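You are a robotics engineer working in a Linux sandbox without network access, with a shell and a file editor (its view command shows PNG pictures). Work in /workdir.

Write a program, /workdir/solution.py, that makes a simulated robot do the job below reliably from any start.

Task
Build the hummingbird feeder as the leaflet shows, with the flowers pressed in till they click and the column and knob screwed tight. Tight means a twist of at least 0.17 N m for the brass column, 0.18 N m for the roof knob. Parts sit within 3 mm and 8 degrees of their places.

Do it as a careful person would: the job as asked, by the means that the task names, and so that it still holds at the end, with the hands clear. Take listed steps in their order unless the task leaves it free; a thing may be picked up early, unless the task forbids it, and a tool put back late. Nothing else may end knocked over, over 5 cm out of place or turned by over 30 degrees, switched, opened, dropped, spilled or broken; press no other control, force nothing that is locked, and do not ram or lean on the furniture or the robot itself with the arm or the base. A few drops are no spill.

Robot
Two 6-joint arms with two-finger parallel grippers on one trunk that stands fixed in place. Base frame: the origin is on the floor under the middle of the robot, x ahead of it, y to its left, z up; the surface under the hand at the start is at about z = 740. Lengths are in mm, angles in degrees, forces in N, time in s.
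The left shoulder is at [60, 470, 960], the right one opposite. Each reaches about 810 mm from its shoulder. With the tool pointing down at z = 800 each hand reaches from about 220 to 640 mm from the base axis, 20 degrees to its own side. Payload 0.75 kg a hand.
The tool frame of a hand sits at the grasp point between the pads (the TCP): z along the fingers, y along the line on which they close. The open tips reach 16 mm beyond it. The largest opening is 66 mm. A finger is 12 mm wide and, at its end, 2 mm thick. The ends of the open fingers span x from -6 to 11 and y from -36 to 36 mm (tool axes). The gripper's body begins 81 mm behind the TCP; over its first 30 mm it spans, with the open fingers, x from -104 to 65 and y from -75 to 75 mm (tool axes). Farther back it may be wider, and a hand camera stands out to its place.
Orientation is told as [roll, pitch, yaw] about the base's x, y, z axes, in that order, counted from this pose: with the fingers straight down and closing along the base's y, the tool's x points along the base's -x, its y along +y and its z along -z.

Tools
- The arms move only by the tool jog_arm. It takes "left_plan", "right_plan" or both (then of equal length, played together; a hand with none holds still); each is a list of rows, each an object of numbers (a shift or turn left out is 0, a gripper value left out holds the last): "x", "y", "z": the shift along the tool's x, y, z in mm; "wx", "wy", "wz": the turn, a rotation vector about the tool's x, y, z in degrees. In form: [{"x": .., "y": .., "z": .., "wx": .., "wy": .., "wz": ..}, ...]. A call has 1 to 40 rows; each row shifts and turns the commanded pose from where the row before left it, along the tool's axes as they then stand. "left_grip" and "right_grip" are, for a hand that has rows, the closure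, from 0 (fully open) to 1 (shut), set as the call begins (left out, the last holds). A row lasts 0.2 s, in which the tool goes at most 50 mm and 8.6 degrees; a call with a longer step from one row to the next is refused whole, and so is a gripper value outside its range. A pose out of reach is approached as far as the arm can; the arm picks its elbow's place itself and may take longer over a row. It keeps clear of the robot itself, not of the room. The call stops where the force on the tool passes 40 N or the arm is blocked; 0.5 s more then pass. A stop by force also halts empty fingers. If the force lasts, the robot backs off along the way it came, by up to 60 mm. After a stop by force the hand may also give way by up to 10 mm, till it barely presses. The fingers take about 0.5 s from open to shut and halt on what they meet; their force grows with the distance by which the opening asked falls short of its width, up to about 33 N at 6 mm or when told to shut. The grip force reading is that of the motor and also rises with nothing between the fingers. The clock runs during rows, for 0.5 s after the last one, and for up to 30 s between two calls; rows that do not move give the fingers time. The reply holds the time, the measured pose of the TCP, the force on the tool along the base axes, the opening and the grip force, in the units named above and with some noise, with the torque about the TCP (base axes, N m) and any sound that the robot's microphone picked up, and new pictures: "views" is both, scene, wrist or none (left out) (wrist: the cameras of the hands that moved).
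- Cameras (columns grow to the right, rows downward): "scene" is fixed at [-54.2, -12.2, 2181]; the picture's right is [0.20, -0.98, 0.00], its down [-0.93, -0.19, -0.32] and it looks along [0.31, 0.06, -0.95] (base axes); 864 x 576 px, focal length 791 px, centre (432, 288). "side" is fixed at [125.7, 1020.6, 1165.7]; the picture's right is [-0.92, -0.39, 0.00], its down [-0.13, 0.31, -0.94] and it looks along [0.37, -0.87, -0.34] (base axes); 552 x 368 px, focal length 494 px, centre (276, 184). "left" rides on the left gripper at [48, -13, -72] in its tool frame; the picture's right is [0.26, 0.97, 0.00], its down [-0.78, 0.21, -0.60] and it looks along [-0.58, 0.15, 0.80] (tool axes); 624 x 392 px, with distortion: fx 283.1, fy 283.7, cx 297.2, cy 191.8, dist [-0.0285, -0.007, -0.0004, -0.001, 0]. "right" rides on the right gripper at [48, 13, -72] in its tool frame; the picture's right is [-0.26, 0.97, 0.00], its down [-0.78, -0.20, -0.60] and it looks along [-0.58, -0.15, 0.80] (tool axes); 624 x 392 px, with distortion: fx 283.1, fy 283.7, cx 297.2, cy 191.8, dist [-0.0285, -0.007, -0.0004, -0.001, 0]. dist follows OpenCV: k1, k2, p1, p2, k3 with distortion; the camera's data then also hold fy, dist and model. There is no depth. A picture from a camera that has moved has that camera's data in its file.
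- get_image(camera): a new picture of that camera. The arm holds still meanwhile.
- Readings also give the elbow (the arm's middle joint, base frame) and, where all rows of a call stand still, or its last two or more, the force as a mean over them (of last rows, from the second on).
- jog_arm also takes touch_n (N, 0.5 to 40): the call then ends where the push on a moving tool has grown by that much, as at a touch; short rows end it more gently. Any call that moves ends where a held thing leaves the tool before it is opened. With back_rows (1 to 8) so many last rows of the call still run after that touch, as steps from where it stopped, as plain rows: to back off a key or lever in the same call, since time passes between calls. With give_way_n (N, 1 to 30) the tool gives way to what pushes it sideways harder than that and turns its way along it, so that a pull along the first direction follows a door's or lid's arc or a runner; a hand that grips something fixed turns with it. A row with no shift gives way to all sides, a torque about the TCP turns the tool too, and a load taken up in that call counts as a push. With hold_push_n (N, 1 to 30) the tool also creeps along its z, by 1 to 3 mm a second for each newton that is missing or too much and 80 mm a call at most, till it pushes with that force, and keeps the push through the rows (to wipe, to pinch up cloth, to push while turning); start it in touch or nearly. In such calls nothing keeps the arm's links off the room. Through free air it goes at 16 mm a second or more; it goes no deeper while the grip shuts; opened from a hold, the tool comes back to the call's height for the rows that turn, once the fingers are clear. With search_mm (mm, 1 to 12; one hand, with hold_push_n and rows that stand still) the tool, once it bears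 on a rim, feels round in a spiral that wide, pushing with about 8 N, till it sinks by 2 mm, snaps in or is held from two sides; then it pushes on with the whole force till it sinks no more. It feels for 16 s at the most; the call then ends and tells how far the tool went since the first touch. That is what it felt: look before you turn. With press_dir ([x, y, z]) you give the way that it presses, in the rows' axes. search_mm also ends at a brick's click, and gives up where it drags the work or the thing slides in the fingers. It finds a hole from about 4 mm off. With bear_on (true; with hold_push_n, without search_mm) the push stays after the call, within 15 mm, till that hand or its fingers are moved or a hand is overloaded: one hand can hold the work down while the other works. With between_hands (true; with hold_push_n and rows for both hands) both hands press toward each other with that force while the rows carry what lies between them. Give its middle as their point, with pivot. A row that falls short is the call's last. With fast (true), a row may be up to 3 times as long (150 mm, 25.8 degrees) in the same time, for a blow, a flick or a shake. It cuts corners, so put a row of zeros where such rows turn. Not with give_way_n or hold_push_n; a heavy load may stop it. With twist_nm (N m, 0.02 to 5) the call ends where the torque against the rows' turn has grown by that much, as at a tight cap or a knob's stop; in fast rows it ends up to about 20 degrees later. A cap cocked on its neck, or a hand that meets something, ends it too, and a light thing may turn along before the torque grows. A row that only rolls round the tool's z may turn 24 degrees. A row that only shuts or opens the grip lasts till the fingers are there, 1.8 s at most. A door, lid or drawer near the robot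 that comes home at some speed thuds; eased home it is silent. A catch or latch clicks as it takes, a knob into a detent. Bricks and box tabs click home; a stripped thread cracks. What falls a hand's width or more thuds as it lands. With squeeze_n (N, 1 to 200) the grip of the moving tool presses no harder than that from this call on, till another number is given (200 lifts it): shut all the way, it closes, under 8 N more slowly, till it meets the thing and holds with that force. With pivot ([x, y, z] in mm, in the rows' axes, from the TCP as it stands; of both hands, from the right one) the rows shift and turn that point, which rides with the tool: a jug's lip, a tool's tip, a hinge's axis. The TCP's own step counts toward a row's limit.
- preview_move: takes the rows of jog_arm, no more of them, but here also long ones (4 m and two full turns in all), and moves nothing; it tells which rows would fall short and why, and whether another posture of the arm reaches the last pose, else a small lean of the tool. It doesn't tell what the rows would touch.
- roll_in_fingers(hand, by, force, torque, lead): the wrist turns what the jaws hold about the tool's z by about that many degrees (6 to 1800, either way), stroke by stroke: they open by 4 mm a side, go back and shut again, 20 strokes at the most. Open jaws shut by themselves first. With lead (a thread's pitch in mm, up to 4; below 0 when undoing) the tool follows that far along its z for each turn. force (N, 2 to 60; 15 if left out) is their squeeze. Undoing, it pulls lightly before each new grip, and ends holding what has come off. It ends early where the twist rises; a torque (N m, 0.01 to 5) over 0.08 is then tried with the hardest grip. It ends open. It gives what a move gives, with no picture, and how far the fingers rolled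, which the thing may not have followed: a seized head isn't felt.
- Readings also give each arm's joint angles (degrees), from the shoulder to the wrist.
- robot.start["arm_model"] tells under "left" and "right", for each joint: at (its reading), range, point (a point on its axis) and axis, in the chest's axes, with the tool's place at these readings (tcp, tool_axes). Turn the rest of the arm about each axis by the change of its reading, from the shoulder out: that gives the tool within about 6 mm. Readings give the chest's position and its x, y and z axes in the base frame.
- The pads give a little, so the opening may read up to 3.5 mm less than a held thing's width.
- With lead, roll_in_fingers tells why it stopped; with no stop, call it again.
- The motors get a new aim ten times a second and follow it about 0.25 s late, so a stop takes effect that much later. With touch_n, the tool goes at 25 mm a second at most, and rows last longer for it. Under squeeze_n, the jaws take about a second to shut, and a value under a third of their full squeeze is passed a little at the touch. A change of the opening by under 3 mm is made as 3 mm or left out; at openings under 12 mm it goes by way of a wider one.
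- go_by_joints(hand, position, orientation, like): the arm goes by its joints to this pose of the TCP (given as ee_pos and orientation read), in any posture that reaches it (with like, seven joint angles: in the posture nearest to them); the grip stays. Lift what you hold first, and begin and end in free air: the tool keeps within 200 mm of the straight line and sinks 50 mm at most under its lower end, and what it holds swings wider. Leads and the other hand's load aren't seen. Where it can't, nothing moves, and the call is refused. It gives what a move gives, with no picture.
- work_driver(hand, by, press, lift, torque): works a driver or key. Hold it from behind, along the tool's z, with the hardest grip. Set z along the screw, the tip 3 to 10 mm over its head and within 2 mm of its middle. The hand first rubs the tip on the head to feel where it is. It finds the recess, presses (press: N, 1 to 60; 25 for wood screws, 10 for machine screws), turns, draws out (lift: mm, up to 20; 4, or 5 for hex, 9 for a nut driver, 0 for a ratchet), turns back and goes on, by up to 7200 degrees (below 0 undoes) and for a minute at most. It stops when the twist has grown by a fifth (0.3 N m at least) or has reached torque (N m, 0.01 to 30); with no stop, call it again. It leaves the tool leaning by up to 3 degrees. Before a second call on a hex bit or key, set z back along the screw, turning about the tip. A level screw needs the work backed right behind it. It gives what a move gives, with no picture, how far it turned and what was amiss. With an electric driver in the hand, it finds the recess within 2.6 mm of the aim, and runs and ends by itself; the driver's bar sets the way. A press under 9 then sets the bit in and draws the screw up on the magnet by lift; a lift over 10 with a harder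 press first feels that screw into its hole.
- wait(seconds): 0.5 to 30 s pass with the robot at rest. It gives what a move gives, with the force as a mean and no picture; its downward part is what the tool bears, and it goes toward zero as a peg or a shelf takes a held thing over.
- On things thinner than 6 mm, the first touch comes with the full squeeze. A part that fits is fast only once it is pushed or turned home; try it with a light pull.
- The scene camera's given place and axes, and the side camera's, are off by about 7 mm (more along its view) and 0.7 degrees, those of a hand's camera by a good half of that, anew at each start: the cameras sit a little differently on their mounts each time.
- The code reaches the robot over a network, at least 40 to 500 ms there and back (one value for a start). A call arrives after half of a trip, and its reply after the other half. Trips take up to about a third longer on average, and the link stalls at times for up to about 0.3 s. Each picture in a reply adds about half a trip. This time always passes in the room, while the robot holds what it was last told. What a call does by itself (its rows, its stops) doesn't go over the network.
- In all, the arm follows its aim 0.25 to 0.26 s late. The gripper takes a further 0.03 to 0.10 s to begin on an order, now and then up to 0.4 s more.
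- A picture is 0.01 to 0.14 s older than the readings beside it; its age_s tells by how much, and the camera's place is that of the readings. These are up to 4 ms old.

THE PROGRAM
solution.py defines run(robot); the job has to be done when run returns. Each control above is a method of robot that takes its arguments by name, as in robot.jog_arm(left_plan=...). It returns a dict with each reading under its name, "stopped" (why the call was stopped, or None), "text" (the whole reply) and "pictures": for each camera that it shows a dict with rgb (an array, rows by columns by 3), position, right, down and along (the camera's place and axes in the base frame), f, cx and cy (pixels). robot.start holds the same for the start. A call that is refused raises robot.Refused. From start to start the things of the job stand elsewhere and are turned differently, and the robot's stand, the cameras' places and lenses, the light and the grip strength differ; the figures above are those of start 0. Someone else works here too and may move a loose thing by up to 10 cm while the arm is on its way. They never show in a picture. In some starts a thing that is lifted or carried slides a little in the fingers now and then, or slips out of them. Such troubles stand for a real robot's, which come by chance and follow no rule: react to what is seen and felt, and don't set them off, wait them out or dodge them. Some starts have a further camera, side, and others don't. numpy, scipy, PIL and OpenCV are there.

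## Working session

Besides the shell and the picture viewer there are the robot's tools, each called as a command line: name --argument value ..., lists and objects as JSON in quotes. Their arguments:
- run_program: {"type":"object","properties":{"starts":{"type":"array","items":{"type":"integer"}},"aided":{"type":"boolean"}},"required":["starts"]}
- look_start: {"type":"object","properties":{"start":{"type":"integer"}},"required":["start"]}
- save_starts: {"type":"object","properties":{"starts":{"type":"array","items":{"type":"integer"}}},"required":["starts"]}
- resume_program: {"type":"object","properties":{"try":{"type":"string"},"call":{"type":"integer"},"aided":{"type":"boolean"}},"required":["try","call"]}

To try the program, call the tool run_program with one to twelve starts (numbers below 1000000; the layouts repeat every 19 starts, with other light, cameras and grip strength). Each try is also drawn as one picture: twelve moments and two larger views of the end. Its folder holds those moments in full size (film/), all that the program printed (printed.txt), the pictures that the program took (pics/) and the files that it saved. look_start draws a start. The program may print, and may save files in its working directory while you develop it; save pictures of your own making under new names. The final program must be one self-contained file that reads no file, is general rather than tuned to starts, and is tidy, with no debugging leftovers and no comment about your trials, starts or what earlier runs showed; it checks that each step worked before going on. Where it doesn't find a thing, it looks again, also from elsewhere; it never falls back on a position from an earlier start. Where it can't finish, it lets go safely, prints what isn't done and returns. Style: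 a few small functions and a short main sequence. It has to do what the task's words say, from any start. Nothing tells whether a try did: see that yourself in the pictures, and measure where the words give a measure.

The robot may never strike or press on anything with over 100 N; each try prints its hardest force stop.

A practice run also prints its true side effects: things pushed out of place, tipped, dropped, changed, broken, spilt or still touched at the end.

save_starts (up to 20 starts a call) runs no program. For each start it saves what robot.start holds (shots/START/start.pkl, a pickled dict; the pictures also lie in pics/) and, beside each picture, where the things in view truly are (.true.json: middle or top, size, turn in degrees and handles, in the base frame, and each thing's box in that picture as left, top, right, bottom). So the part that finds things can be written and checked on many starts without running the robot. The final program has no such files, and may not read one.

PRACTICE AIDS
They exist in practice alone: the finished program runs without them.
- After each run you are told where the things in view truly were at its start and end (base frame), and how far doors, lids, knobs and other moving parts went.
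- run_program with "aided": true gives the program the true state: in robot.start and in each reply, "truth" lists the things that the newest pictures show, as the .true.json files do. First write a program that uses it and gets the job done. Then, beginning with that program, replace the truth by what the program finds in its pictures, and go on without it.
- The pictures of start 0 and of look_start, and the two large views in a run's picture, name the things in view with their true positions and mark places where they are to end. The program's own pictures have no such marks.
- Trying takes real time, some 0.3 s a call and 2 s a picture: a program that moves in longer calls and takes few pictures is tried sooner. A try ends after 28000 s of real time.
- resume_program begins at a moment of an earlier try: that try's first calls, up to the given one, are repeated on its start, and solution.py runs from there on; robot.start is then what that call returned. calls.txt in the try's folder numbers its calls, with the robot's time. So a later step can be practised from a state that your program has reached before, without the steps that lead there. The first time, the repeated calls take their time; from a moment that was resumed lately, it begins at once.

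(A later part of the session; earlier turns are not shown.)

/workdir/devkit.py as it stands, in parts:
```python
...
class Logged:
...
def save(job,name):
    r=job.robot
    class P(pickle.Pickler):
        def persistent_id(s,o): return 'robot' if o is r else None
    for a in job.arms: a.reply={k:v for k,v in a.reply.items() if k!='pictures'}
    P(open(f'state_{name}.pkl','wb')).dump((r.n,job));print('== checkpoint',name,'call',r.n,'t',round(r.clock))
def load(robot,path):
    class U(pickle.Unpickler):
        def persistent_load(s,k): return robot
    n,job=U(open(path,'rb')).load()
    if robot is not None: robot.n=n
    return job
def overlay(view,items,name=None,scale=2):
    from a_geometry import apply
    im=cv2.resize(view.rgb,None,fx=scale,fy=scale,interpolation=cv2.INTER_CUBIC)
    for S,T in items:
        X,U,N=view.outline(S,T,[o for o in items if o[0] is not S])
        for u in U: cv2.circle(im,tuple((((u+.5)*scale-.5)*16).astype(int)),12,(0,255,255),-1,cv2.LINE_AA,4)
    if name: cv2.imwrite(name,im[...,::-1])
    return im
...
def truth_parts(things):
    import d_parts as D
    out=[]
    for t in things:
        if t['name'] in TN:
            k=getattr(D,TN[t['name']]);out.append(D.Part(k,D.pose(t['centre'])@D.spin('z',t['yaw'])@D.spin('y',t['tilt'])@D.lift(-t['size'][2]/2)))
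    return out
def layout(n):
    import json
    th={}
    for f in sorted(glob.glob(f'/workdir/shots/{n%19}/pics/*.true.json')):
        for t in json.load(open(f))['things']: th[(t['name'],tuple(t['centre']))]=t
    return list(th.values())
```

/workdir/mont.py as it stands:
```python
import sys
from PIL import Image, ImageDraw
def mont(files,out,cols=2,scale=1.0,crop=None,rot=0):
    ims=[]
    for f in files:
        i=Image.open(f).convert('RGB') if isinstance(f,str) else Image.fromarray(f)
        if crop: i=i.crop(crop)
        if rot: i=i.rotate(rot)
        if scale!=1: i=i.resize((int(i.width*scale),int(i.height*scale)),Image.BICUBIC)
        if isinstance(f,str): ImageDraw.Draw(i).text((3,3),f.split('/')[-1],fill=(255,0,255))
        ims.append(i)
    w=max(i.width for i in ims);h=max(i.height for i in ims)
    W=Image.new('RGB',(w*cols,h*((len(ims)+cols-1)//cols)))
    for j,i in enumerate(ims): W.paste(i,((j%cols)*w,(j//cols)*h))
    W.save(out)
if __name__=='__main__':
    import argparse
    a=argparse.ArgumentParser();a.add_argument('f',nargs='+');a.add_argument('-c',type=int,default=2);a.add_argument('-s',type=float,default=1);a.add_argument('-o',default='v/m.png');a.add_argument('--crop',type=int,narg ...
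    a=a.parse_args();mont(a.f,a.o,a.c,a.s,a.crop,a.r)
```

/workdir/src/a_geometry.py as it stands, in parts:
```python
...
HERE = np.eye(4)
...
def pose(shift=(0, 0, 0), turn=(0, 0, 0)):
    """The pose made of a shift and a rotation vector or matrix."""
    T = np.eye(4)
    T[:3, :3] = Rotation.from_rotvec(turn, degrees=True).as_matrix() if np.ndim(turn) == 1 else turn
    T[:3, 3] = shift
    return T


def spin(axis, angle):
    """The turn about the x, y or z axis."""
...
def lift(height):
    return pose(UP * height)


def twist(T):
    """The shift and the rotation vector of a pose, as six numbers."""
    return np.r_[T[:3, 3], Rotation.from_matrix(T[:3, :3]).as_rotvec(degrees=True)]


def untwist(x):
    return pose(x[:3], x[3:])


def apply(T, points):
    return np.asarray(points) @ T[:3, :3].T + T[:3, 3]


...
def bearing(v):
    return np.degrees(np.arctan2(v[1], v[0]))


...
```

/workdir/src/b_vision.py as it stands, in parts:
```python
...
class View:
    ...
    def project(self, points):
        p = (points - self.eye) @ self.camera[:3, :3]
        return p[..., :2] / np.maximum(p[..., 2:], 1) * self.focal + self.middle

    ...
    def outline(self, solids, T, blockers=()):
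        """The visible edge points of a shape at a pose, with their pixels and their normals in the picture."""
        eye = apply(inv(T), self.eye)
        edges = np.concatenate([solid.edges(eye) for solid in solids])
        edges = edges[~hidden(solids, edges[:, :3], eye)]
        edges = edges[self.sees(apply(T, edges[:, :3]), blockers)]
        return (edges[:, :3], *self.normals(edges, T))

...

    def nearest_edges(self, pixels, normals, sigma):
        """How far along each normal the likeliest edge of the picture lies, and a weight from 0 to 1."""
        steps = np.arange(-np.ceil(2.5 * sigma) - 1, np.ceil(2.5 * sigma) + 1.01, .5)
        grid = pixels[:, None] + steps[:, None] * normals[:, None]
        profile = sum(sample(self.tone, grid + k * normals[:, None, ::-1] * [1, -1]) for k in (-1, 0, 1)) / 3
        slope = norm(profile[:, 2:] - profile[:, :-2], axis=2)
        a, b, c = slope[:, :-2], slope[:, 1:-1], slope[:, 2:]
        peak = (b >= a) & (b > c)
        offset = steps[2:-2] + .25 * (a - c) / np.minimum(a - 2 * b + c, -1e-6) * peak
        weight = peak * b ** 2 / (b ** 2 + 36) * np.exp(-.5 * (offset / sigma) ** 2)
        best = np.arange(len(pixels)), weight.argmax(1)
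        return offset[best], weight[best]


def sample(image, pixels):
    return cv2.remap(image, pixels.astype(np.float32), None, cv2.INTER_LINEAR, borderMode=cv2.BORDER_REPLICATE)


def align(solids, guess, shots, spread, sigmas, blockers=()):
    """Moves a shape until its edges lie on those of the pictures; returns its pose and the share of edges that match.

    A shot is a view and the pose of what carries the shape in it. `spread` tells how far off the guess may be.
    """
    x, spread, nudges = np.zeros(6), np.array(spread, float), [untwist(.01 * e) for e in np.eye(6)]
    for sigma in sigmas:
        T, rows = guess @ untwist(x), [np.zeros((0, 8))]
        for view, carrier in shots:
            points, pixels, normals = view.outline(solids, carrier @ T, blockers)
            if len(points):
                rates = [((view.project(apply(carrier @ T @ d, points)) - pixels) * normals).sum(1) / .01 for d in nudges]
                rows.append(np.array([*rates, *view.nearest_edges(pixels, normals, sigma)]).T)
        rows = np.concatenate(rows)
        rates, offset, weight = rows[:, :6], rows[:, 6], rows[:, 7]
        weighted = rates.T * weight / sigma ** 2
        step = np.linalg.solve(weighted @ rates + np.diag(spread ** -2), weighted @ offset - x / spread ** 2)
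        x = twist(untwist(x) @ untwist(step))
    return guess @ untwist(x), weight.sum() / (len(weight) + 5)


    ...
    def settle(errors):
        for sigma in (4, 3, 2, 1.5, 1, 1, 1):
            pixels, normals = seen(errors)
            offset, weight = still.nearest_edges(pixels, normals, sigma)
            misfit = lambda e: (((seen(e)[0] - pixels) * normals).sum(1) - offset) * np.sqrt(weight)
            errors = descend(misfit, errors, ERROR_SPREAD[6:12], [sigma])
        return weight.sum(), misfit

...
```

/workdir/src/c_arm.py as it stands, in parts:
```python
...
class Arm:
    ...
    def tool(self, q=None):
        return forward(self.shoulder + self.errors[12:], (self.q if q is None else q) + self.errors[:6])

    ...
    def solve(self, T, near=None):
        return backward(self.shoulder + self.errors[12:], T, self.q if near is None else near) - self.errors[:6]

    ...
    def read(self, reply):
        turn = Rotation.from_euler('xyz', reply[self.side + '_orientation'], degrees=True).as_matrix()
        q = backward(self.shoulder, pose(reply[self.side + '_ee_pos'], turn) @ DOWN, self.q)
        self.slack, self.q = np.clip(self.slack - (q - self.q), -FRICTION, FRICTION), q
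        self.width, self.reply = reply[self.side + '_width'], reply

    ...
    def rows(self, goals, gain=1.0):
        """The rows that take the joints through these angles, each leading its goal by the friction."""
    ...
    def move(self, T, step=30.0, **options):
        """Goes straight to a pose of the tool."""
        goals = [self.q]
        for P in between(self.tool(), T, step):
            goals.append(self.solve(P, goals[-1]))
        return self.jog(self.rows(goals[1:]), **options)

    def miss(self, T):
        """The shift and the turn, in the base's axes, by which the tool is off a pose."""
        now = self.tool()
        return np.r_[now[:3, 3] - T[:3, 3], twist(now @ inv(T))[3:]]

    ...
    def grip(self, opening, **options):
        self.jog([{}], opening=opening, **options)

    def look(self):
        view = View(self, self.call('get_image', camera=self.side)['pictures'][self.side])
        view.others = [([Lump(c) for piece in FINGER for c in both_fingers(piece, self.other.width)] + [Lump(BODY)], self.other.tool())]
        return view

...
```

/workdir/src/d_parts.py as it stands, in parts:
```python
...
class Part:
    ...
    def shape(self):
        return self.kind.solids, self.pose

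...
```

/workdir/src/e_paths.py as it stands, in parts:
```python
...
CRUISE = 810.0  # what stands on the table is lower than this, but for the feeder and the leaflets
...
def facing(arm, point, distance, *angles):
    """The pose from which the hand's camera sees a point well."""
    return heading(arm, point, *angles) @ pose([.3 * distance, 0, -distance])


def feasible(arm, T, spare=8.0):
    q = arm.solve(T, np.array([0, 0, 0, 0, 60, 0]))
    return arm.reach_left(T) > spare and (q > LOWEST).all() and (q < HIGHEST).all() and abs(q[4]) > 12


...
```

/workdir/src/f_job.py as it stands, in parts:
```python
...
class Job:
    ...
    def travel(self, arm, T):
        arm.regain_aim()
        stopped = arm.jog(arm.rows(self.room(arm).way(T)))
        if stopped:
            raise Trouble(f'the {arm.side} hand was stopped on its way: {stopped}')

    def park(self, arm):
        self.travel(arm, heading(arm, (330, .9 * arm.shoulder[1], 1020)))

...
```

```bash
cd /workdir && cat > t2.py <<'E'
from devkit import *
from f_job import *
import mont
job=load(None,'runs/008_start0/state_survey.pkl');P=truth_parts(layout(0))
for p in P:
    shots=[(v,HERE) for v in job.views if norm(v.eye-p.pose[:3,3])<480]
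    t=time.time();T,s=align(p.kind.solids,p.pose,shots,[8,8,5,1,1,10],(6,4,3,2,1.5,1,1),[o.shape() for o in P if o is not p])
    print(p.kind.name,p.pose[:3,3],T[:3,3]-p.pose[:3,3],twist(T@inv(p.pose))[3:],round(s,2),len(shots),round(time.time()-t,1));p.pose=T
mont.mont([overlay(job.views[i],[p.shape() for p in P]) for i in(1,2,10,12)],'v/m.png',2,.75)
E
python3 t2.py
```

```text
foot [535.   43.  739.5] [ 1.88 -7.28  1.28] [-1.49 -1.31 -3.32] 0.44 12 0.4
ant moat [390. 308. 740.] [ 3.19 -2.63  0.61] [-0.55 -1.18 -0.79] 0.48 9 0.2
spacer [503. 305. 740.] [ 2.3  -3.17  2.78] [-0.01 -0.14  0.  ] 0.41 9 0.2
perch ring [500. 472. 740.] [ 5.81 -3.64 -0.41] [-1.12 -0.85  3.05] 0.53 7 0.2
basin [546. 194. 740.] [ 1.56 -3.85  1.5 ] [-0.78 -0.36  4.79] 0.37 7 0.2
cover [ 549. -109.  740.] [ 0.21 -9.59  1.9 ] [ 0.27 -0.28 -0.64] 0.87 8 0.3
roof [ 538. -267.  740.] [-1.86 -9.4   0.64] [-0.33 -0.2  -0.18] 0.79 7 0.2
flower [ 363.  -202.   739.5] [-1.58 -5.45  2.01] [ 0.04 -0.   -0.01] 0.7 8 0.1
flower [428.  136.  739.5] [ 4.46 -6.69  1.99] [ 0.   -0.5  -0.03] 0.68 9 0.2
flower [327.  -88.  739.5] [ 0.61 -5.61  0.69] [-0.37 -0.29 -0.02] 0.66 12 0.2
flower [404.   34.  739.5] [ 2.39 -6.41  1.52] [ 0.61 -0.65 -0.03] 0.7 13 0.2
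column [ 387.94 -154.    753.2 ] [-0.55 -2.    1.09] [6.85 0.23 0.67] 0.55 11 0.3
knob [ 436. -325.  748.] [-1.89 -6.94 -2.55] [  0.22  -0.86 -16.46] 0.46 9 0.2
```

View /workdir/v/m.png

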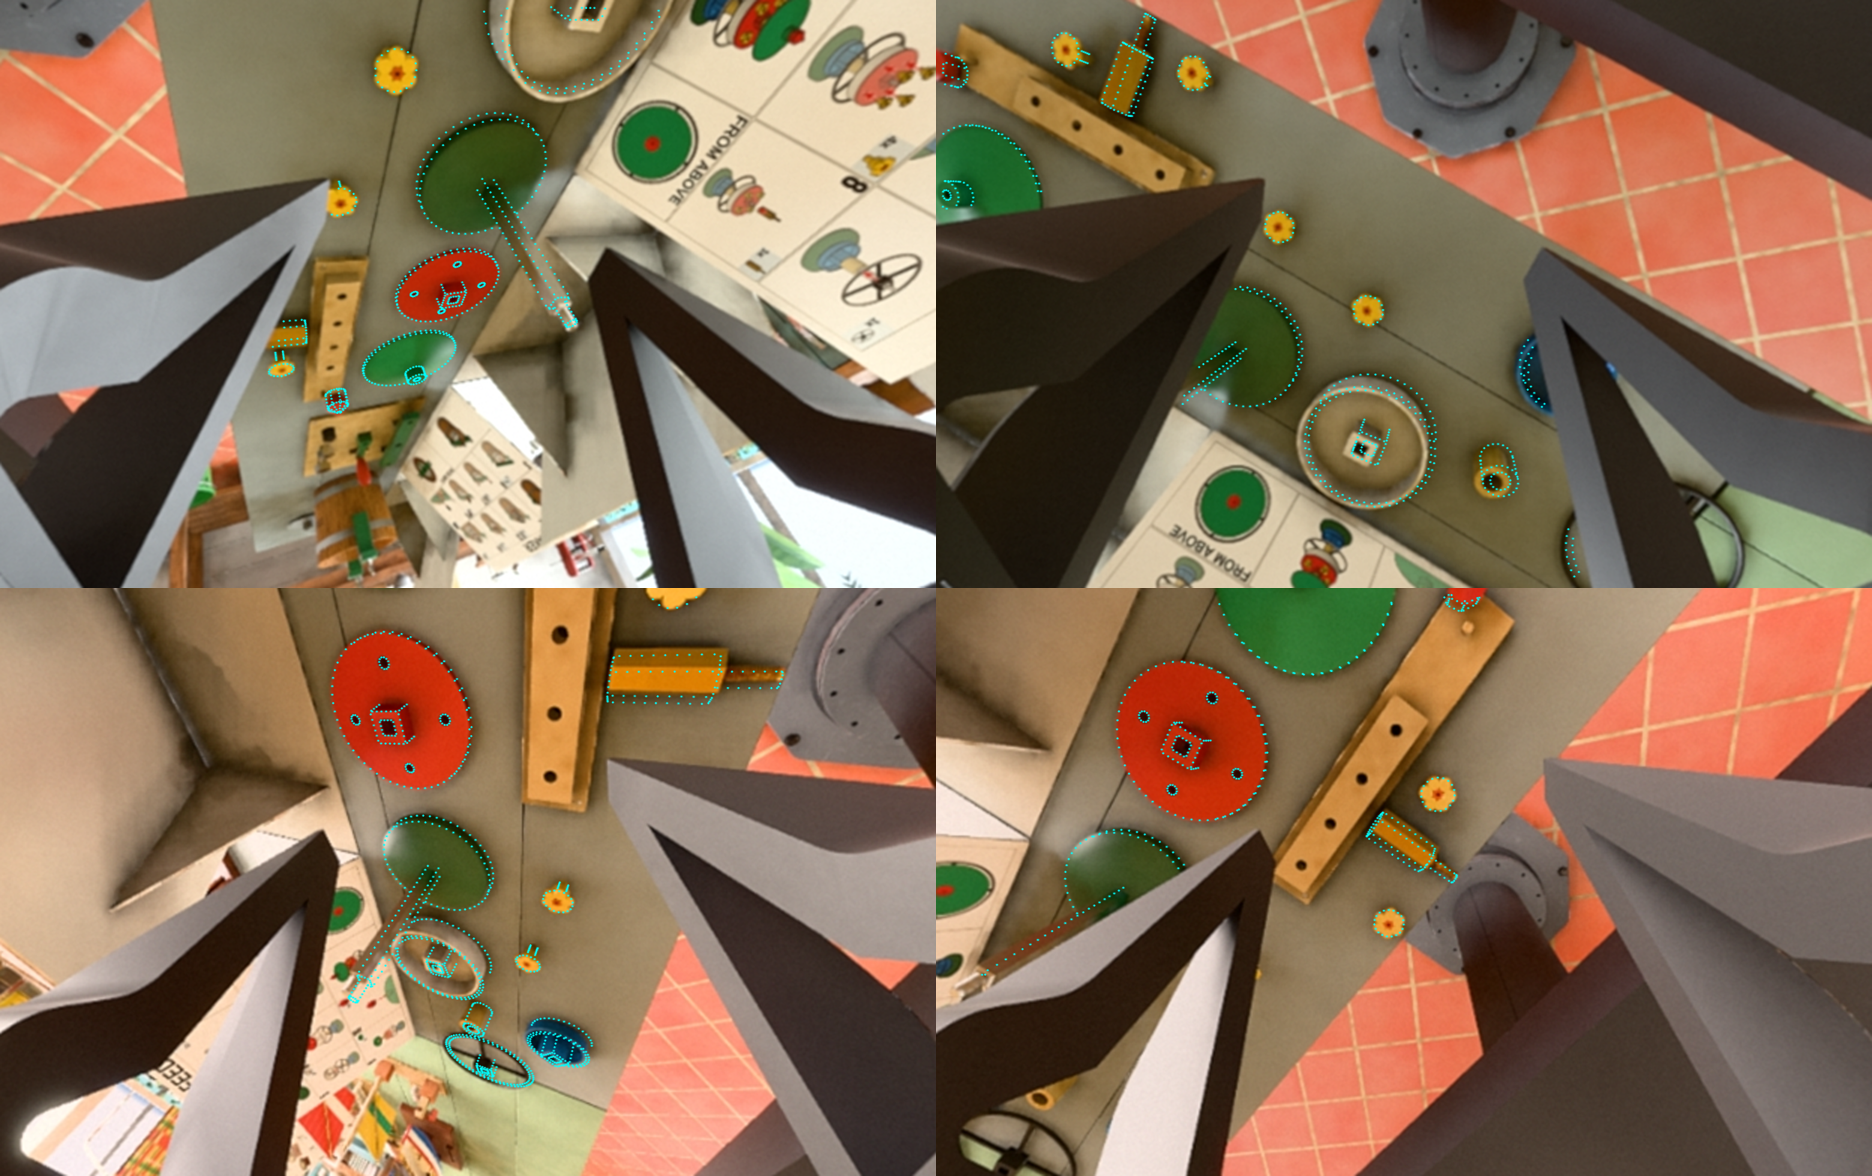

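```bash
cd /workdir && python3 - <<'E'
s=open('src/b_vision.py').read()
a=s.index("    def nearest_edges(");b=s.index("def sample(")
s=s[:a]+'''    def slopes(self, pixels, normals, reach):
        """Steps along each normal, and how fast the picture changes at each of them."""
        steps = np.arange(-np.ceil(reach) - 1, np.ceil(reach) + 1.01, .5)
        grid = pixels[:, None] + steps[:, None] * normals[:, None]
        profile = sum(sample(self.tone, grid + k * normals[:, None, ::-1] * [1, -1]) for k in (-1, 0, 1)) / 3
        return steps[1:-1], norm(profile[:, 2:] - profile[:, :-2], axis=2)

    def nearest_edges(self, pixels, normals, sigma):
        """How far along each normal the likeliest edge of the picture lies, and a weight from 0 to 1."""
        steps, slope = self.slopes(pixels, normals, 2.5 * sigma)
        a, b, c = slope[:, :-2], slope[:, 1:-1], slope[:, 2:]
        peak = (b >= a) & (b > c)
        offset = steps[1:-1] + .25 * (a - c) / np.minimum(a - 2 * b + c, -1e-6) * peak
        weight = peak * b ** 2 / (b ** 2 + 36) * np.exp(-.5 * (offset / sigma) ** 2)
        best = np.arange(len(pixels)), weight.argmax(1)
        return offset[best], weight[best]

    def rates(self, points, pixels, normals, T, nudges):
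        """How far each edge point moves along its normal when the shape's pose is nudged."""
        return np.array([((self.project(apply(T @ untwist(.01 * x), points)) - pixels) * normals).sum(1) / .01 for x in nudges]).T


'''+s[b:]
s=s.replace('''def align(solids''','''def slide(solids, guess, shots, reach, blockers=()):
    """Tries every level shift of a shape within reach; returns the pose that meets the most edges, and its score."""
    shifts = np.array(list(itertools.product(np.linspace(-reach, reach, 21), repeat=2)))
    score, count = np.zeros(len(shifts)), 5
    for view, carrier in shots:
        points, pixels, normals = view.outline(solids, carrier @ guess, blockers)
        if len(points):
            level = np.c_[guess[:2, :3], np.zeros((2, 3))]
            moves = view.rates(points, pixels, normals, carrier @ guess, level) @ shifts.T
            steps, slope = view.slopes(pixels, normals, min(60, np.abs(moves).max()))
            index = np.clip(np.rint(2 * (moves - steps[0])).astype(int), 0, len(steps) - 1)
            score += np.take_along_axis(slope / (slope + 10), index, 1).sum(0)
            count += len(points)
    return pose([*shifts[score.argmax()], 0]) @ guess, score.max() / count


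def align(solids''')
s=s.replace('''    x, spread, nudges = np.zeros(6), np.array(spread, float), [untwist(.01 * e) for e in np.eye(6)]
''','''    x, spread = np.zeros(6), np.array(spread, float)
''').replace('''                rates = [((view.project(apply(carrier @ T @ d, points)) - pixels) * normals).sum(1) / .01 for d in nudges]
                rows.append(np.array([*rates, *view.nearest_edges(pixels, normals, sigma)]).T)
''','''                rates = view.rates(points, pixels, normals, carrier @ T, np.eye(6))
                rows.append(np.column_stack([rates, *view.nearest_edges(pixels, normals, sigma)]))
''')
open('src/b_vision.py','w').write(s)
E
cat > t2.py <<'E'
from devkit import *
from f_job import *
import mont
job=load(None,'runs/008_start0/state_survey.pkl');P=truth_parts(layout(0))
for p in P:
    shots=[(v,HERE) for v in job.views if norm(v.eye-p.pose[:3,3])<480];B=[o.shape() for o in P if o is not p]
    t=time.time();T,s0=slide(p.kind.solids,p.pose,shots,15,B);T,s=align(p.kind.solids,T,shots,[8,8,5,1,1,10],(2,2,1.5,1,1,1),B)
    print(p.kind.name,p.pose[:3,3],T[:3,3]-p.pose[:3,3],twist(T@inv(p.pose))[3:],round(s0,2),round(s,2),len(shots),round(time.time()-t,1));p.pose=T
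job.parts=P;save(job,'x') if 0 else pickle.dump([p.pose for p in P],open('v/poses0.pkl','wb'))
E
python3 t2.py
```

```text
foot [535.   43.  739.5] [ 3.01 -8.18  2.06] [0.29 0.02 0.26] 0.52 0.69 12 0.3
ant moat [390. 308. 740.] [ 7.43 -5.71  0.16] [ 0.4   0.04 -0.47] 0.64 0.71 9 0.2
spacer [503. 305. 740.] [ 7.51 -7.6   2.39] [ 0.41 -0.23 -0.  ] 0.5 0.81 9 0.2
perch ring [500. 472. 740.] [10.62 -6.93  2.87] [ 0.19 -0.08 -1.26] 0.62 0.79 7 0.2
basin [546. 194. 740.] [ 6.71 -9.13  1.73] [ 0.24 -0.91 -1.11] 0.64 0.8 7 0.2
cover [ 549. -109.  740.] [ 0.2  -9.59  1.9 ] [ 0.27 -0.29 -0.64] 0.57 0.87 8 0.2
roof [ 538. -267.  740.] [-1.86 -9.4   0.63] [-0.32 -0.21 -0.17] 0.54 0.79 7 0.1
flower [ 363.  -202.   739.5] [-1.6  -5.48  2.01] [ 0.01  0.01 -0.01] 0.68 0.7 8 0.1
flower [428.  136.  739.5] [ 4.43 -6.94  2.28] [ 0.18 -0.41 -0.03] 0.6 0.67 9 0.1
flower [327.  -88.  739.5] [-0.01 -5.72  0.99] [-0.44  0.58 -0.02] 0.62 0.66 12 0.1
flower [404.   34.  739.5] [ 3.33 -6.83  1.25] [ 0.22 -2.01 -0.03] 0.62 0.71 13 0.2
column [ 387.94 -154.    753.2 ] [-0.49 -6.56  0.07] [-2.56  0.54 -1.23] 0.61 0.68 11 0.2
knob [ 436. -325.  748.] [-3.03 -8.09 -2.85] [-0.45 -0.23  6.25] 0.46 0.47 9 0.1
```

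```bash
cd /workdir && cat > solution.py <<'E'
import sys
sys.path.insert(0,'/workdir')
from devkit import *
from f_job import *
GH={FOOT:135,MOAT:27,SPACER:24,PERCH:16,BASIN:21,COVER:15,ROOF:31,KNOB:13,FLOWER:23}
def grasps(p):
    if p.kind is COLUMN:
        ax=p.pose[:3,2];c=apply(p.pose,[0,0,27.])
        return [(pose(c+UP*0)@spin('z',bearing(ax)+y)@DOWN@pose([-3.5,0,-8]),0) for y in(0,180)]
    n=p.kind.sides or 12
    return [(p.pose@lift(GH[p.kind])@spin('z',360*k/n+(30 if p.kind is FLOWER else 0))@spin('y',-t)@DOWN@pose([-3.5,0,-8]),t) for t in(0,10,20,30) for k in range(n)]
def run(robot):
    R=Logged(robot);job=load(R,'/workdir/runs/008_start0/state_survey.pkl');job.floor=CRUISE
    job.parts=truth_parts(layout(0))
    for p,T in zip(job.parts,pickle.load(open('/workdir/v/poses0.pkl','rb'))): p.pose=T
    L,Rt=job.arms;rec=[]
    for idx,arm in((10,L),(11,Rt),(12,Rt),(5,Rt),(6,Rt),(1,L),(3,L),(4,L),(2,L),(0,L)):
        p=job.parts[idx];job.park(arm.other)
        near=np.array([0,0,0,0,60,0])
        G=min(((abs(arm.solve(g,near)[5])+5*t,g) for g,t in grasps(p) if feasible(arm,g,15) and feasible(arm,g@lift(-70),15)),key=lambda x:x[0])[1]
        hold=inv(G)@p.pose
        job.floor=770;job.travel(arm,G@lift(-70));v=arm.look();rec.append((idx,'pre',v,p.pose,None))
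        arm.grip(48);T,s=align(p.kind.solids,p.pose,[(v,HERE)],[3,3,.5,.2,.2,4],(3,2,1.5,1,1));print(p.kind.name,twist(inv(p.pose)@T),round(s,2));p.pose=T
        G=p.pose@inv(hold)
        arm.move(G@lift(-25));arm.settle(G@lift(-25));arm.move(G,step=8);arm.settle(G);print('  miss',arm.miss(G))
        arm.grip(0);arm.load,arm.hold=p,inv(arm.tool())@p.pose;print('  width',arm.width,arm.reply[arm.side+'_finger_force'])
        back=arm.tool();arm.move(lift(70)@back);job.floor=790
        v=arm.look();T,s=align(p.kind.solids,arm.hold,[(v,v.tool)],[2,2,2,3,3,3],(3,2,1.5,1,1));print('  hold',twist(inv(arm.hold)@T),round(s,2),arm.width);arm.hold=T
        rec.append((idx,'own',v,v.tool@T,None))
        sg=np.sign(arm.shoulder[1])
        S=pose([310,sg*60,950 if p.kind is not FOOT else 985])@spin('z',bearing(arm.tool()[:3,0]*-1))@DOWN
        job.travel(arm,S);arm.settle(S)
        v=arm.look();rec.append((idx,'own',v,v.tool@arm.hold,None))
        c=apply(arm.tool()@arm.hold,[0,0,min(p.kind.height/2,27) if p.kind is not FOOT else 20]);d=55+p.kind.radius*.9
        for tilt,swing in((60,45),(95,40),(80,-40)):
            try:
                T=facing(arm.other,c,d,tilt,sg*-swing,sg*swing)
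                if not feasible(arm.other,T): print('  infeasible',tilt);continue
                job.travel(arm.other,T);v=arm.other.look();rec.append((idx,'obs',v,arm.tool()@arm.hold,arm.tool()))
            except Trouble as e: print('  ',e)
        job.park(arm.other)
        B=p.pose@inv(arm.hold);job.floor=770
        job.travel(arm,lift(70)@B);arm.move(lift(15)@B);arm.settle(lift(15)@B);arm.move(B,step=5);arm.grip(48);arm.load=None
        arm.move(B@lift(-70));arm.grip(66)
        for r in rec: r[2].arm=None
        pickle.dump(rec,open('rec.pkl','wb'))
    job.park(L)
E
```

```text
(no output)
```

resume_program --try "008_start0" --call 38 --aided true

```text
start 0: the program crashed; ended at 561 s after 234 calls; force stops 5, the hardest at 47 N; side effects: wfeeder moat is still touched; picture: runs/009_start0/film.png
truly, at the start (base frame, mm): feeder foot middle [535.0, 43.0, 824.0], turned -90.0 degrees; ant moat middle [390.0, 308.0, 757.0], turned -125.0 degrees; bamboo spacer middle [503.0, 305.0, 757.0], turned 70.0 degrees; perch ring middle [500.0, 472.0, 750.0], turned 92.0 degrees; nectar basin middle [546.0, 194.0, 754.0], turned -86.0 degrees; feeder cover middle [549.0, -109.0, 750.0], turned -86.0 degrees; feeder roof middle [538.0, -267.0, 757.0], turned -90.0 degrees; feeder flower middle [363.0, -202.0, 753.0], turned 90.0 degrees; feeder flower middle [428.0, 136.0, 753.0], turned 38.0 degrees; feeder flower middle [327.0, -88.0, 753.0], turned -63.0 degrees; feeder flower middle [404.0, 34.0, 753.0], turned -102.0 degrees; brass column middle [346.0, -154.0, 751.0], turned -180.0 degrees; roof knob middle [436.0, -325.0, 763.0], turned 165.0 degrees; shaft cap middle [435.0, -441.0, 758.0], turned -90.0 degrees;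 crab trap leaflet middle [731.0, -157.0, 873.0], turned 90.0 degrees
truly, at the end (base frame, mm): feeder foot middle [535.0, 43.0, 824.0], turned -90.0 degrees; ant moat middle [305.0, 69.0, 930.0], turned -125.0 degrees; bamboo spacer middle [503.0, 305.0, 757.0], turned 70.0 degrees; perch ring middle [500.0, 472.0, 750.0], turned 92.0 degrees; nectar basin middle [546.0, 194.0, 754.0], turned -86.0 degrees; feeder cover middle [551.0, -108.0, 750.0], turned -85.0 degrees; feeder roof middle [539.0, -267.0, 757.0], turned -84.0 degrees; feeder flower middle [362.0, -205.0, 753.0], turned 90.0 degrees; feeder flower middle [428.0, 136.0, 753.0], turned 38.0 degrees; feeder flower middle [327.0, -88.0, 753.0], turned -63.0 degrees; feeder flower middle [405.0, 33.0, 754.0], turned -102.0 degrees; brass column middle [344.0, -153.0, 751.0], turned 180.0 degrees; roof knob middle [438.0, -318.0, 763.0], turned 163.0 degrees
n the tool passed its limit at 45 N (the readings are from after the stop) (hand on the other arm); the commanded pose is now the measured one
cover [-0.42 -1.3   0.67  0.2  -0.13 -0.11] 0.82
  miss [ 0.61  0.54  0.09  0.03 -0.21  0.23]
  width 25.1 33.0
  hold [-0.67 -0.06  0.4   0.41  0.02  0.2 ] 0.7 25.1
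  jog: left None | left hand out of reach, approached as far as the arm can: row 7 (row 7: the arm would meet the robot's body; short by 4.0 mm and 2.0 degrees) / stops so far: 5, the hardest at 47 N
roof [-0.2  -0.59  0.26 -0.04  0.17 -0.  ] 0.77
  miss [ 0.13 -0.29  0.74  0.02 -0.07  0.1 ]
  width 24.2 32.6
  hold [ 0.36  0.32  1.09 -0.17  0.21  0.  ] 0.78 24.2
  jog: left None | left hand out of reach, approached as far as the arm can: row 7 (row 7: the arm would meet the robot's body; short by 12.0 mm and 6.0 degrees) / stops so far: 5, the hardest at 47 N
ant moat [-0.04 -0.47  0.79 -0.14 -0.02  0.36] 0.76
  miss [ 0.8   0.    0.85  0.07 -0.07  0.34]
  width 24.9 33.0
  hold [-0.23  0.56 -0.54  0.62 -0.21  0.37] 0.63 24.9
  jog: right None | right hand out of reach, approached as far as the arm can: row 7 (row 7: the arm would meet the robot's body; short by 7.0 mm and 5.0 degrees) / stops so far: 5, the hardest at 47 N
Traceback (most recent call last):
  File "solution.py", line 39, in run
    job.travel(arm.other,T);v=arm.other.look();rec.append((idx,'obs',v,arm.tool()@arm.hold,arm.tool()))
    ~~~~~~~~~~^^^^^^^^^^^^^
  File "/workdir/src/f_job.py", line 18, in travel
    arm.regain_aim()
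    ~~~~~~~~~~~~~~^^
  File "/workdir/src/c_arm.py", line 70, in regain_aim
    self.call('go_by_joints', hand=self.side, position=at[0], orientation=at[1], like=at[2])
    ~~~~~~~~~^^^^^^^^^^^^^^^^^^^^^^^^^^^^^^^^^^^^^^^^^^^^^^^^^^^^^^^^^^^^^^^^^^^^^^^^^^^^^^^
  File "/workdir/src/c_arm.py", line 55, in call
    reply = getattr(self.robot, control)(**options)
  File "/workdir/devkit.py", line 14, in f
    s.n+=1;rep=getattr(s._r,name)(**kw);s.clock=rep.get('clock',s.clock)
               ~~~~~~~~~~~~~~~~~~^^^^^^
Refused: it found no way there; nothing moved
```

```bash
cd /workdir && cut -c1-220 runs/009_start0/printed.txt | head -24; grep -n -E "limit|short" runs/009_start0/calls.log | cut -c1-260
```

```text
flower [ 0.24  0.15  0.21  0.01 -0.01 -0.  ] 0.42
  miss [ 0.96  0.08  0.23  0.12  0.01 -0.3 ]
  width 26.9 33.3
  hold [-0.14  0.34  0.23  0.57  0.42 -0.  ] 0.35 26.9
column [-0.96 -0.43  0.26 -0.04 -0.01 -2.75] 0.68
  miss [ 0.22  0.2  -0.36  0.27 -0.14  0.26]
  width 24.1 33.0
  hold [ 0.67  0.58 -0.12  0.08  0.48  0.14] 0.57 24.1
   no free way for the left hand
knob [-0.06 -0.17  0.05 -0.02 -0.02  1.15] 0.4
  jog: right stopped in row 1 (right hand): the force on the tool passed its limit at 42 N (the readings are from after the stop); the commanded pose is now the measured one | stops so far: 1, the hardest at 42 N / stopp
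  jog: right stopped in row 1 (right hand): the force on the tool passed its limit at 45 N (the readings are from after the stop); the commanded pose is now the measured one | stops so far: 2, the hardest at 45 N / stopp
  jog: right stopped in row 1 (right hand): the force on the tool passed its limit at 40 N (the readings are from after the stop); the commanded pose is now the measured one | stops so far: 3, the hardest at 45 N / stopp
  jog: right stopped in row 1 (right hand): the force on the tool passed its limit at 47 N (the readings are from after the stop); the commanded pose is now the measured one | stops so far: 4, the hardest at 47 N / stopp
  miss [ 0.9   1.   10.59  0.02 -0.42  0.88]
  width 27.4 33.5
  hold [ 0.9   0.25 -0.34  0.24 -1.67 -1.09] 0.24 27.4
  jog: left stopped in row 25 (left hand): the force on the tool passed its limit at 45 N (the readings are from after the stop) (hand on the other arm); the commanded pose is now the measured one | stops so far: 5, the 
   the left hand was stopped on its way: stopped in row 25 (left hand): the force on the tool passed its limit at 45 N (the readings are from after the stop) (hand on the other arm); the commanded pose is now the measure
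cover [-0.42 -1.3   0.67  0.2  -0.13 -0.11] 0.82
  miss [ 0.61  0.54  0.09  0.03 -0.21  0.23]
  width 25.1 33.0
  hold [-0.67 -0.06  0.4   0.41  0.02  0.2 ] 0.7 25.1
  jog: left None | left hand out of reach, approached as far as the arm can: row 7 (row 7: the arm would meet the robot's body; short by 4.0 mm and 2.0 degrees) / stops so far: 5, the hardest at 47 N
92:130 296.1 jog_arm {'right_plan': 1} | [439.1, -319.0, 776.5] [-0.9, -1.5, 36.7] [-2.7, 0.0, 3.1] [0.17, 0.05, 0.02] 48.2 0.4 | stopped in row 1 (right hand): the force on the tool passed its limit at 42 N (the readings are from after the stop); the commande
94:132 298.5 jog_arm {'right_plan': 1} | [439.1, -319.1, 776.5] [-0.9, -1.7, 36.7] [-3.0, -0.2, 3.4] [0.14, -0.04, 0.03] 48.2 0.1 | stopped in row 1 (right hand): the force on the tool passed its limit at 45 N (the readings are from after the stop); the comman
96:134 301.1 jog_arm {'right_plan': 1} | [439.2, -319.1, 776.6] [-1.0, -1.7, 36.7] [-2.9, 0.2, 4.0] [0.21, 0.01, 0.03] 48.2 0.3 | stopped in row 1 (right hand): the force on the tool passed its limit at 40 N (the readings are from after the stop); the commande
98:136 303.5 jog_arm {'right_plan': 1} | [439.6, -319.4, 776.5] [-1.0, -1.8, 36.6] [-3.1, -1.0, 4.2] [0.18, 0.05, 0.04] 48.2 0.7 | stopped in row 1 (right hand): the force on the tool passed its limit at 47 N (the readings are from after the stop); the command
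115:153 338.4 jog_arm {'left_plan': 40} | [287.2, 71.5, 945.1] [41.4, -19.2, -60.9] [-0.1, -0.5, 1.0] [-0.1, 0.07, -0.08] 65.9 0.2 | stopped in row 25 (left hand): the force on the tool passed its limit at 45 N (the readings are from after the stop) (hand on t
153:191 403.9 jog_arm {'left_plan': 9} | [194.1, -33.0, 909.0] [125.6, -82.8, -151.4] [-0.6, 1.4, 6.4] [0.4, 0.6, -0.24] 65.9 0.1 | None left hand out of reach, approached as far as the arm can: row 7 (row 7: the arm would meet the robot's body; short by 4.0 m
199:237 487.3 jog_arm {'left_plan': 9} | [196.9, -31.7, 904.0] [93.8, -83.5, -118.0] [-0.4, 0.5, 5.0] [0.16, 0.54, -0.03] 65.9 0.1 | None left hand out of reach, approached as far as the arm can: row 7 (row 7: the arm would meet the robot's body; short by 12.0
232:270 559.6 jog_arm {'right_plan': 10} | [249.0, 26.3, 880.3] [-20.4, -76.2, 35.2] [1.3, 1.3, 0.7] [-0.03, 0.13, 0.06] 65.9 0.1 | None right hand out of reach, approached as far as the arm can: row 7 (row 7: the arm would meet the robot's body; short by 7.0 
```

View /workdir/runs/009_start0/film.png

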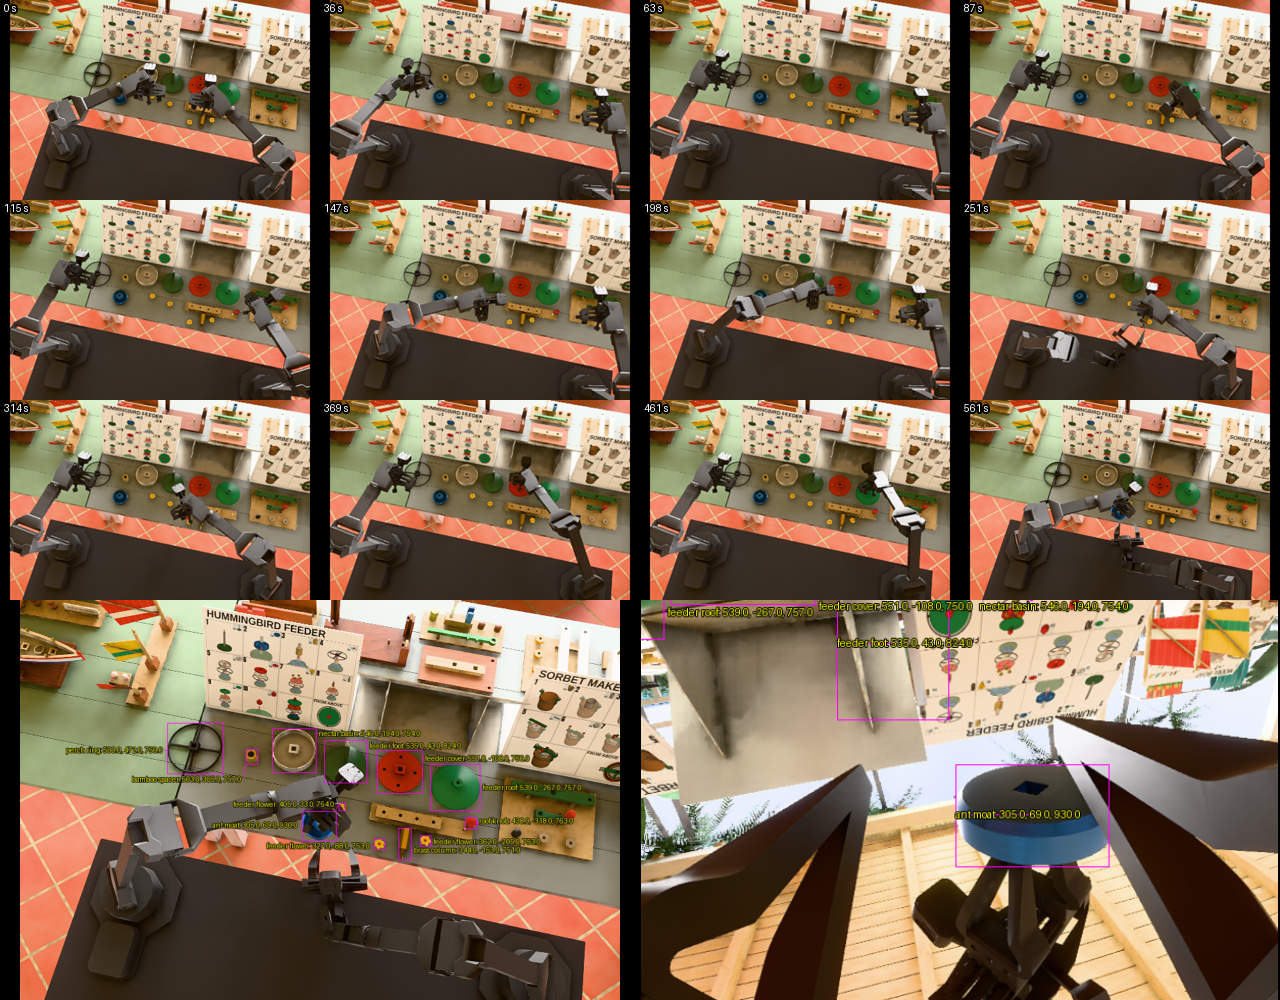

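```bash
cd /workdir && cat > t2.py <<'E'
from devkit import *
from f_job import *
import mont
job=load(None,'runs/008_start0/state_survey.pkl');P=truth_parts(layout(0))
rec=pickle.load(open('runs/009_start0/rec.pkl','rb'));print([(r[0],r[1]) for r in rec])
ims=[]
for i,tag,v,T,_ in rec:
    if i<10: continue
    c=v.project(apply(T,[[0,0,P[i].kind.height/2]]))[0];w=int(283*(P[i].kind.height*.6+12)/norm(v.eye-apply(T,[0,0,P[i].kind.height/2])))
    im=cv2.getRectSubPix(v.rgb,(2*w,2*w),tuple(map(float,c)));ims.append(cv2.resize(im,(330,330),interpolation=cv2.INTER_CUBIC))
mont.mont(ims,'v/m.png',5)
E
python3 t2.py
```

```text
[(10, 'pre'), (10, 'own'), (10, 'own'), (10, 'obs'), (10, 'obs'), (10, 'obs'), (11, 'pre'), (11, 'own'), (11, 'own'), (11, 'obs'), (11, 'obs'), (12, 'pre'), (12, 'own'), (12, 'own'), (12, 'obs'), (12, 'obs'), (5, 'pre'), (5, 'own'), (5, 'own'), (5, 'obs'), (5, 'obs'), (5, 'obs'), (6, 'pre'), (6, 'own'), (6, 'own'), (6, 'obs'), (6, 'obs'), (6, 'obs')]
```

View /workdir/v/m.png

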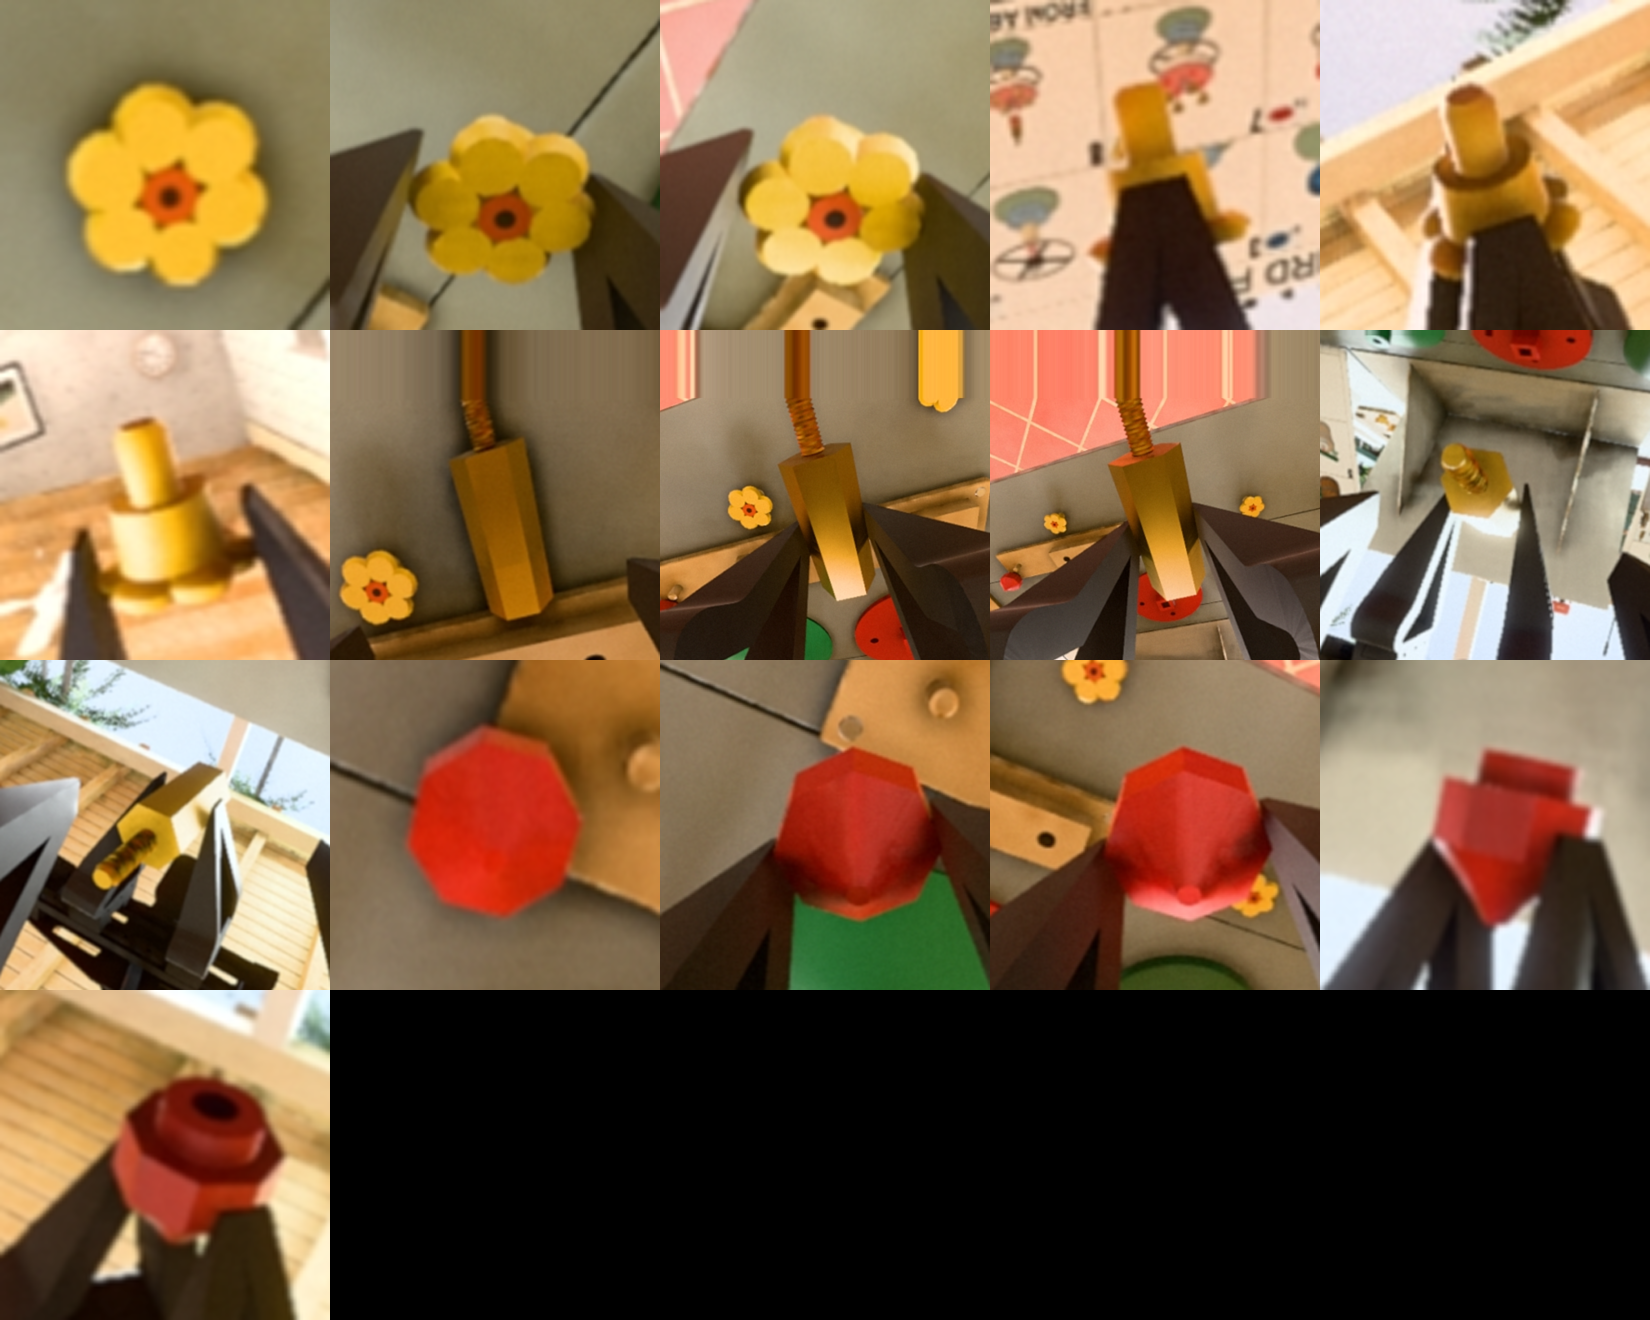

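```bash
cd /workdir && cat > t2.py <<'E'
from devkit import *
from f_job import *
import mont
rec=pickle.load(open('runs/009_start0/rec.pkl','rb'))
mont.mont([rec[i][2].rgb[::-1,::-1].copy() for i in(20,21,26,27,4,5)],'v/m.png',2,1.3)
E
python3 t2.py
```

```text
(no output)
```

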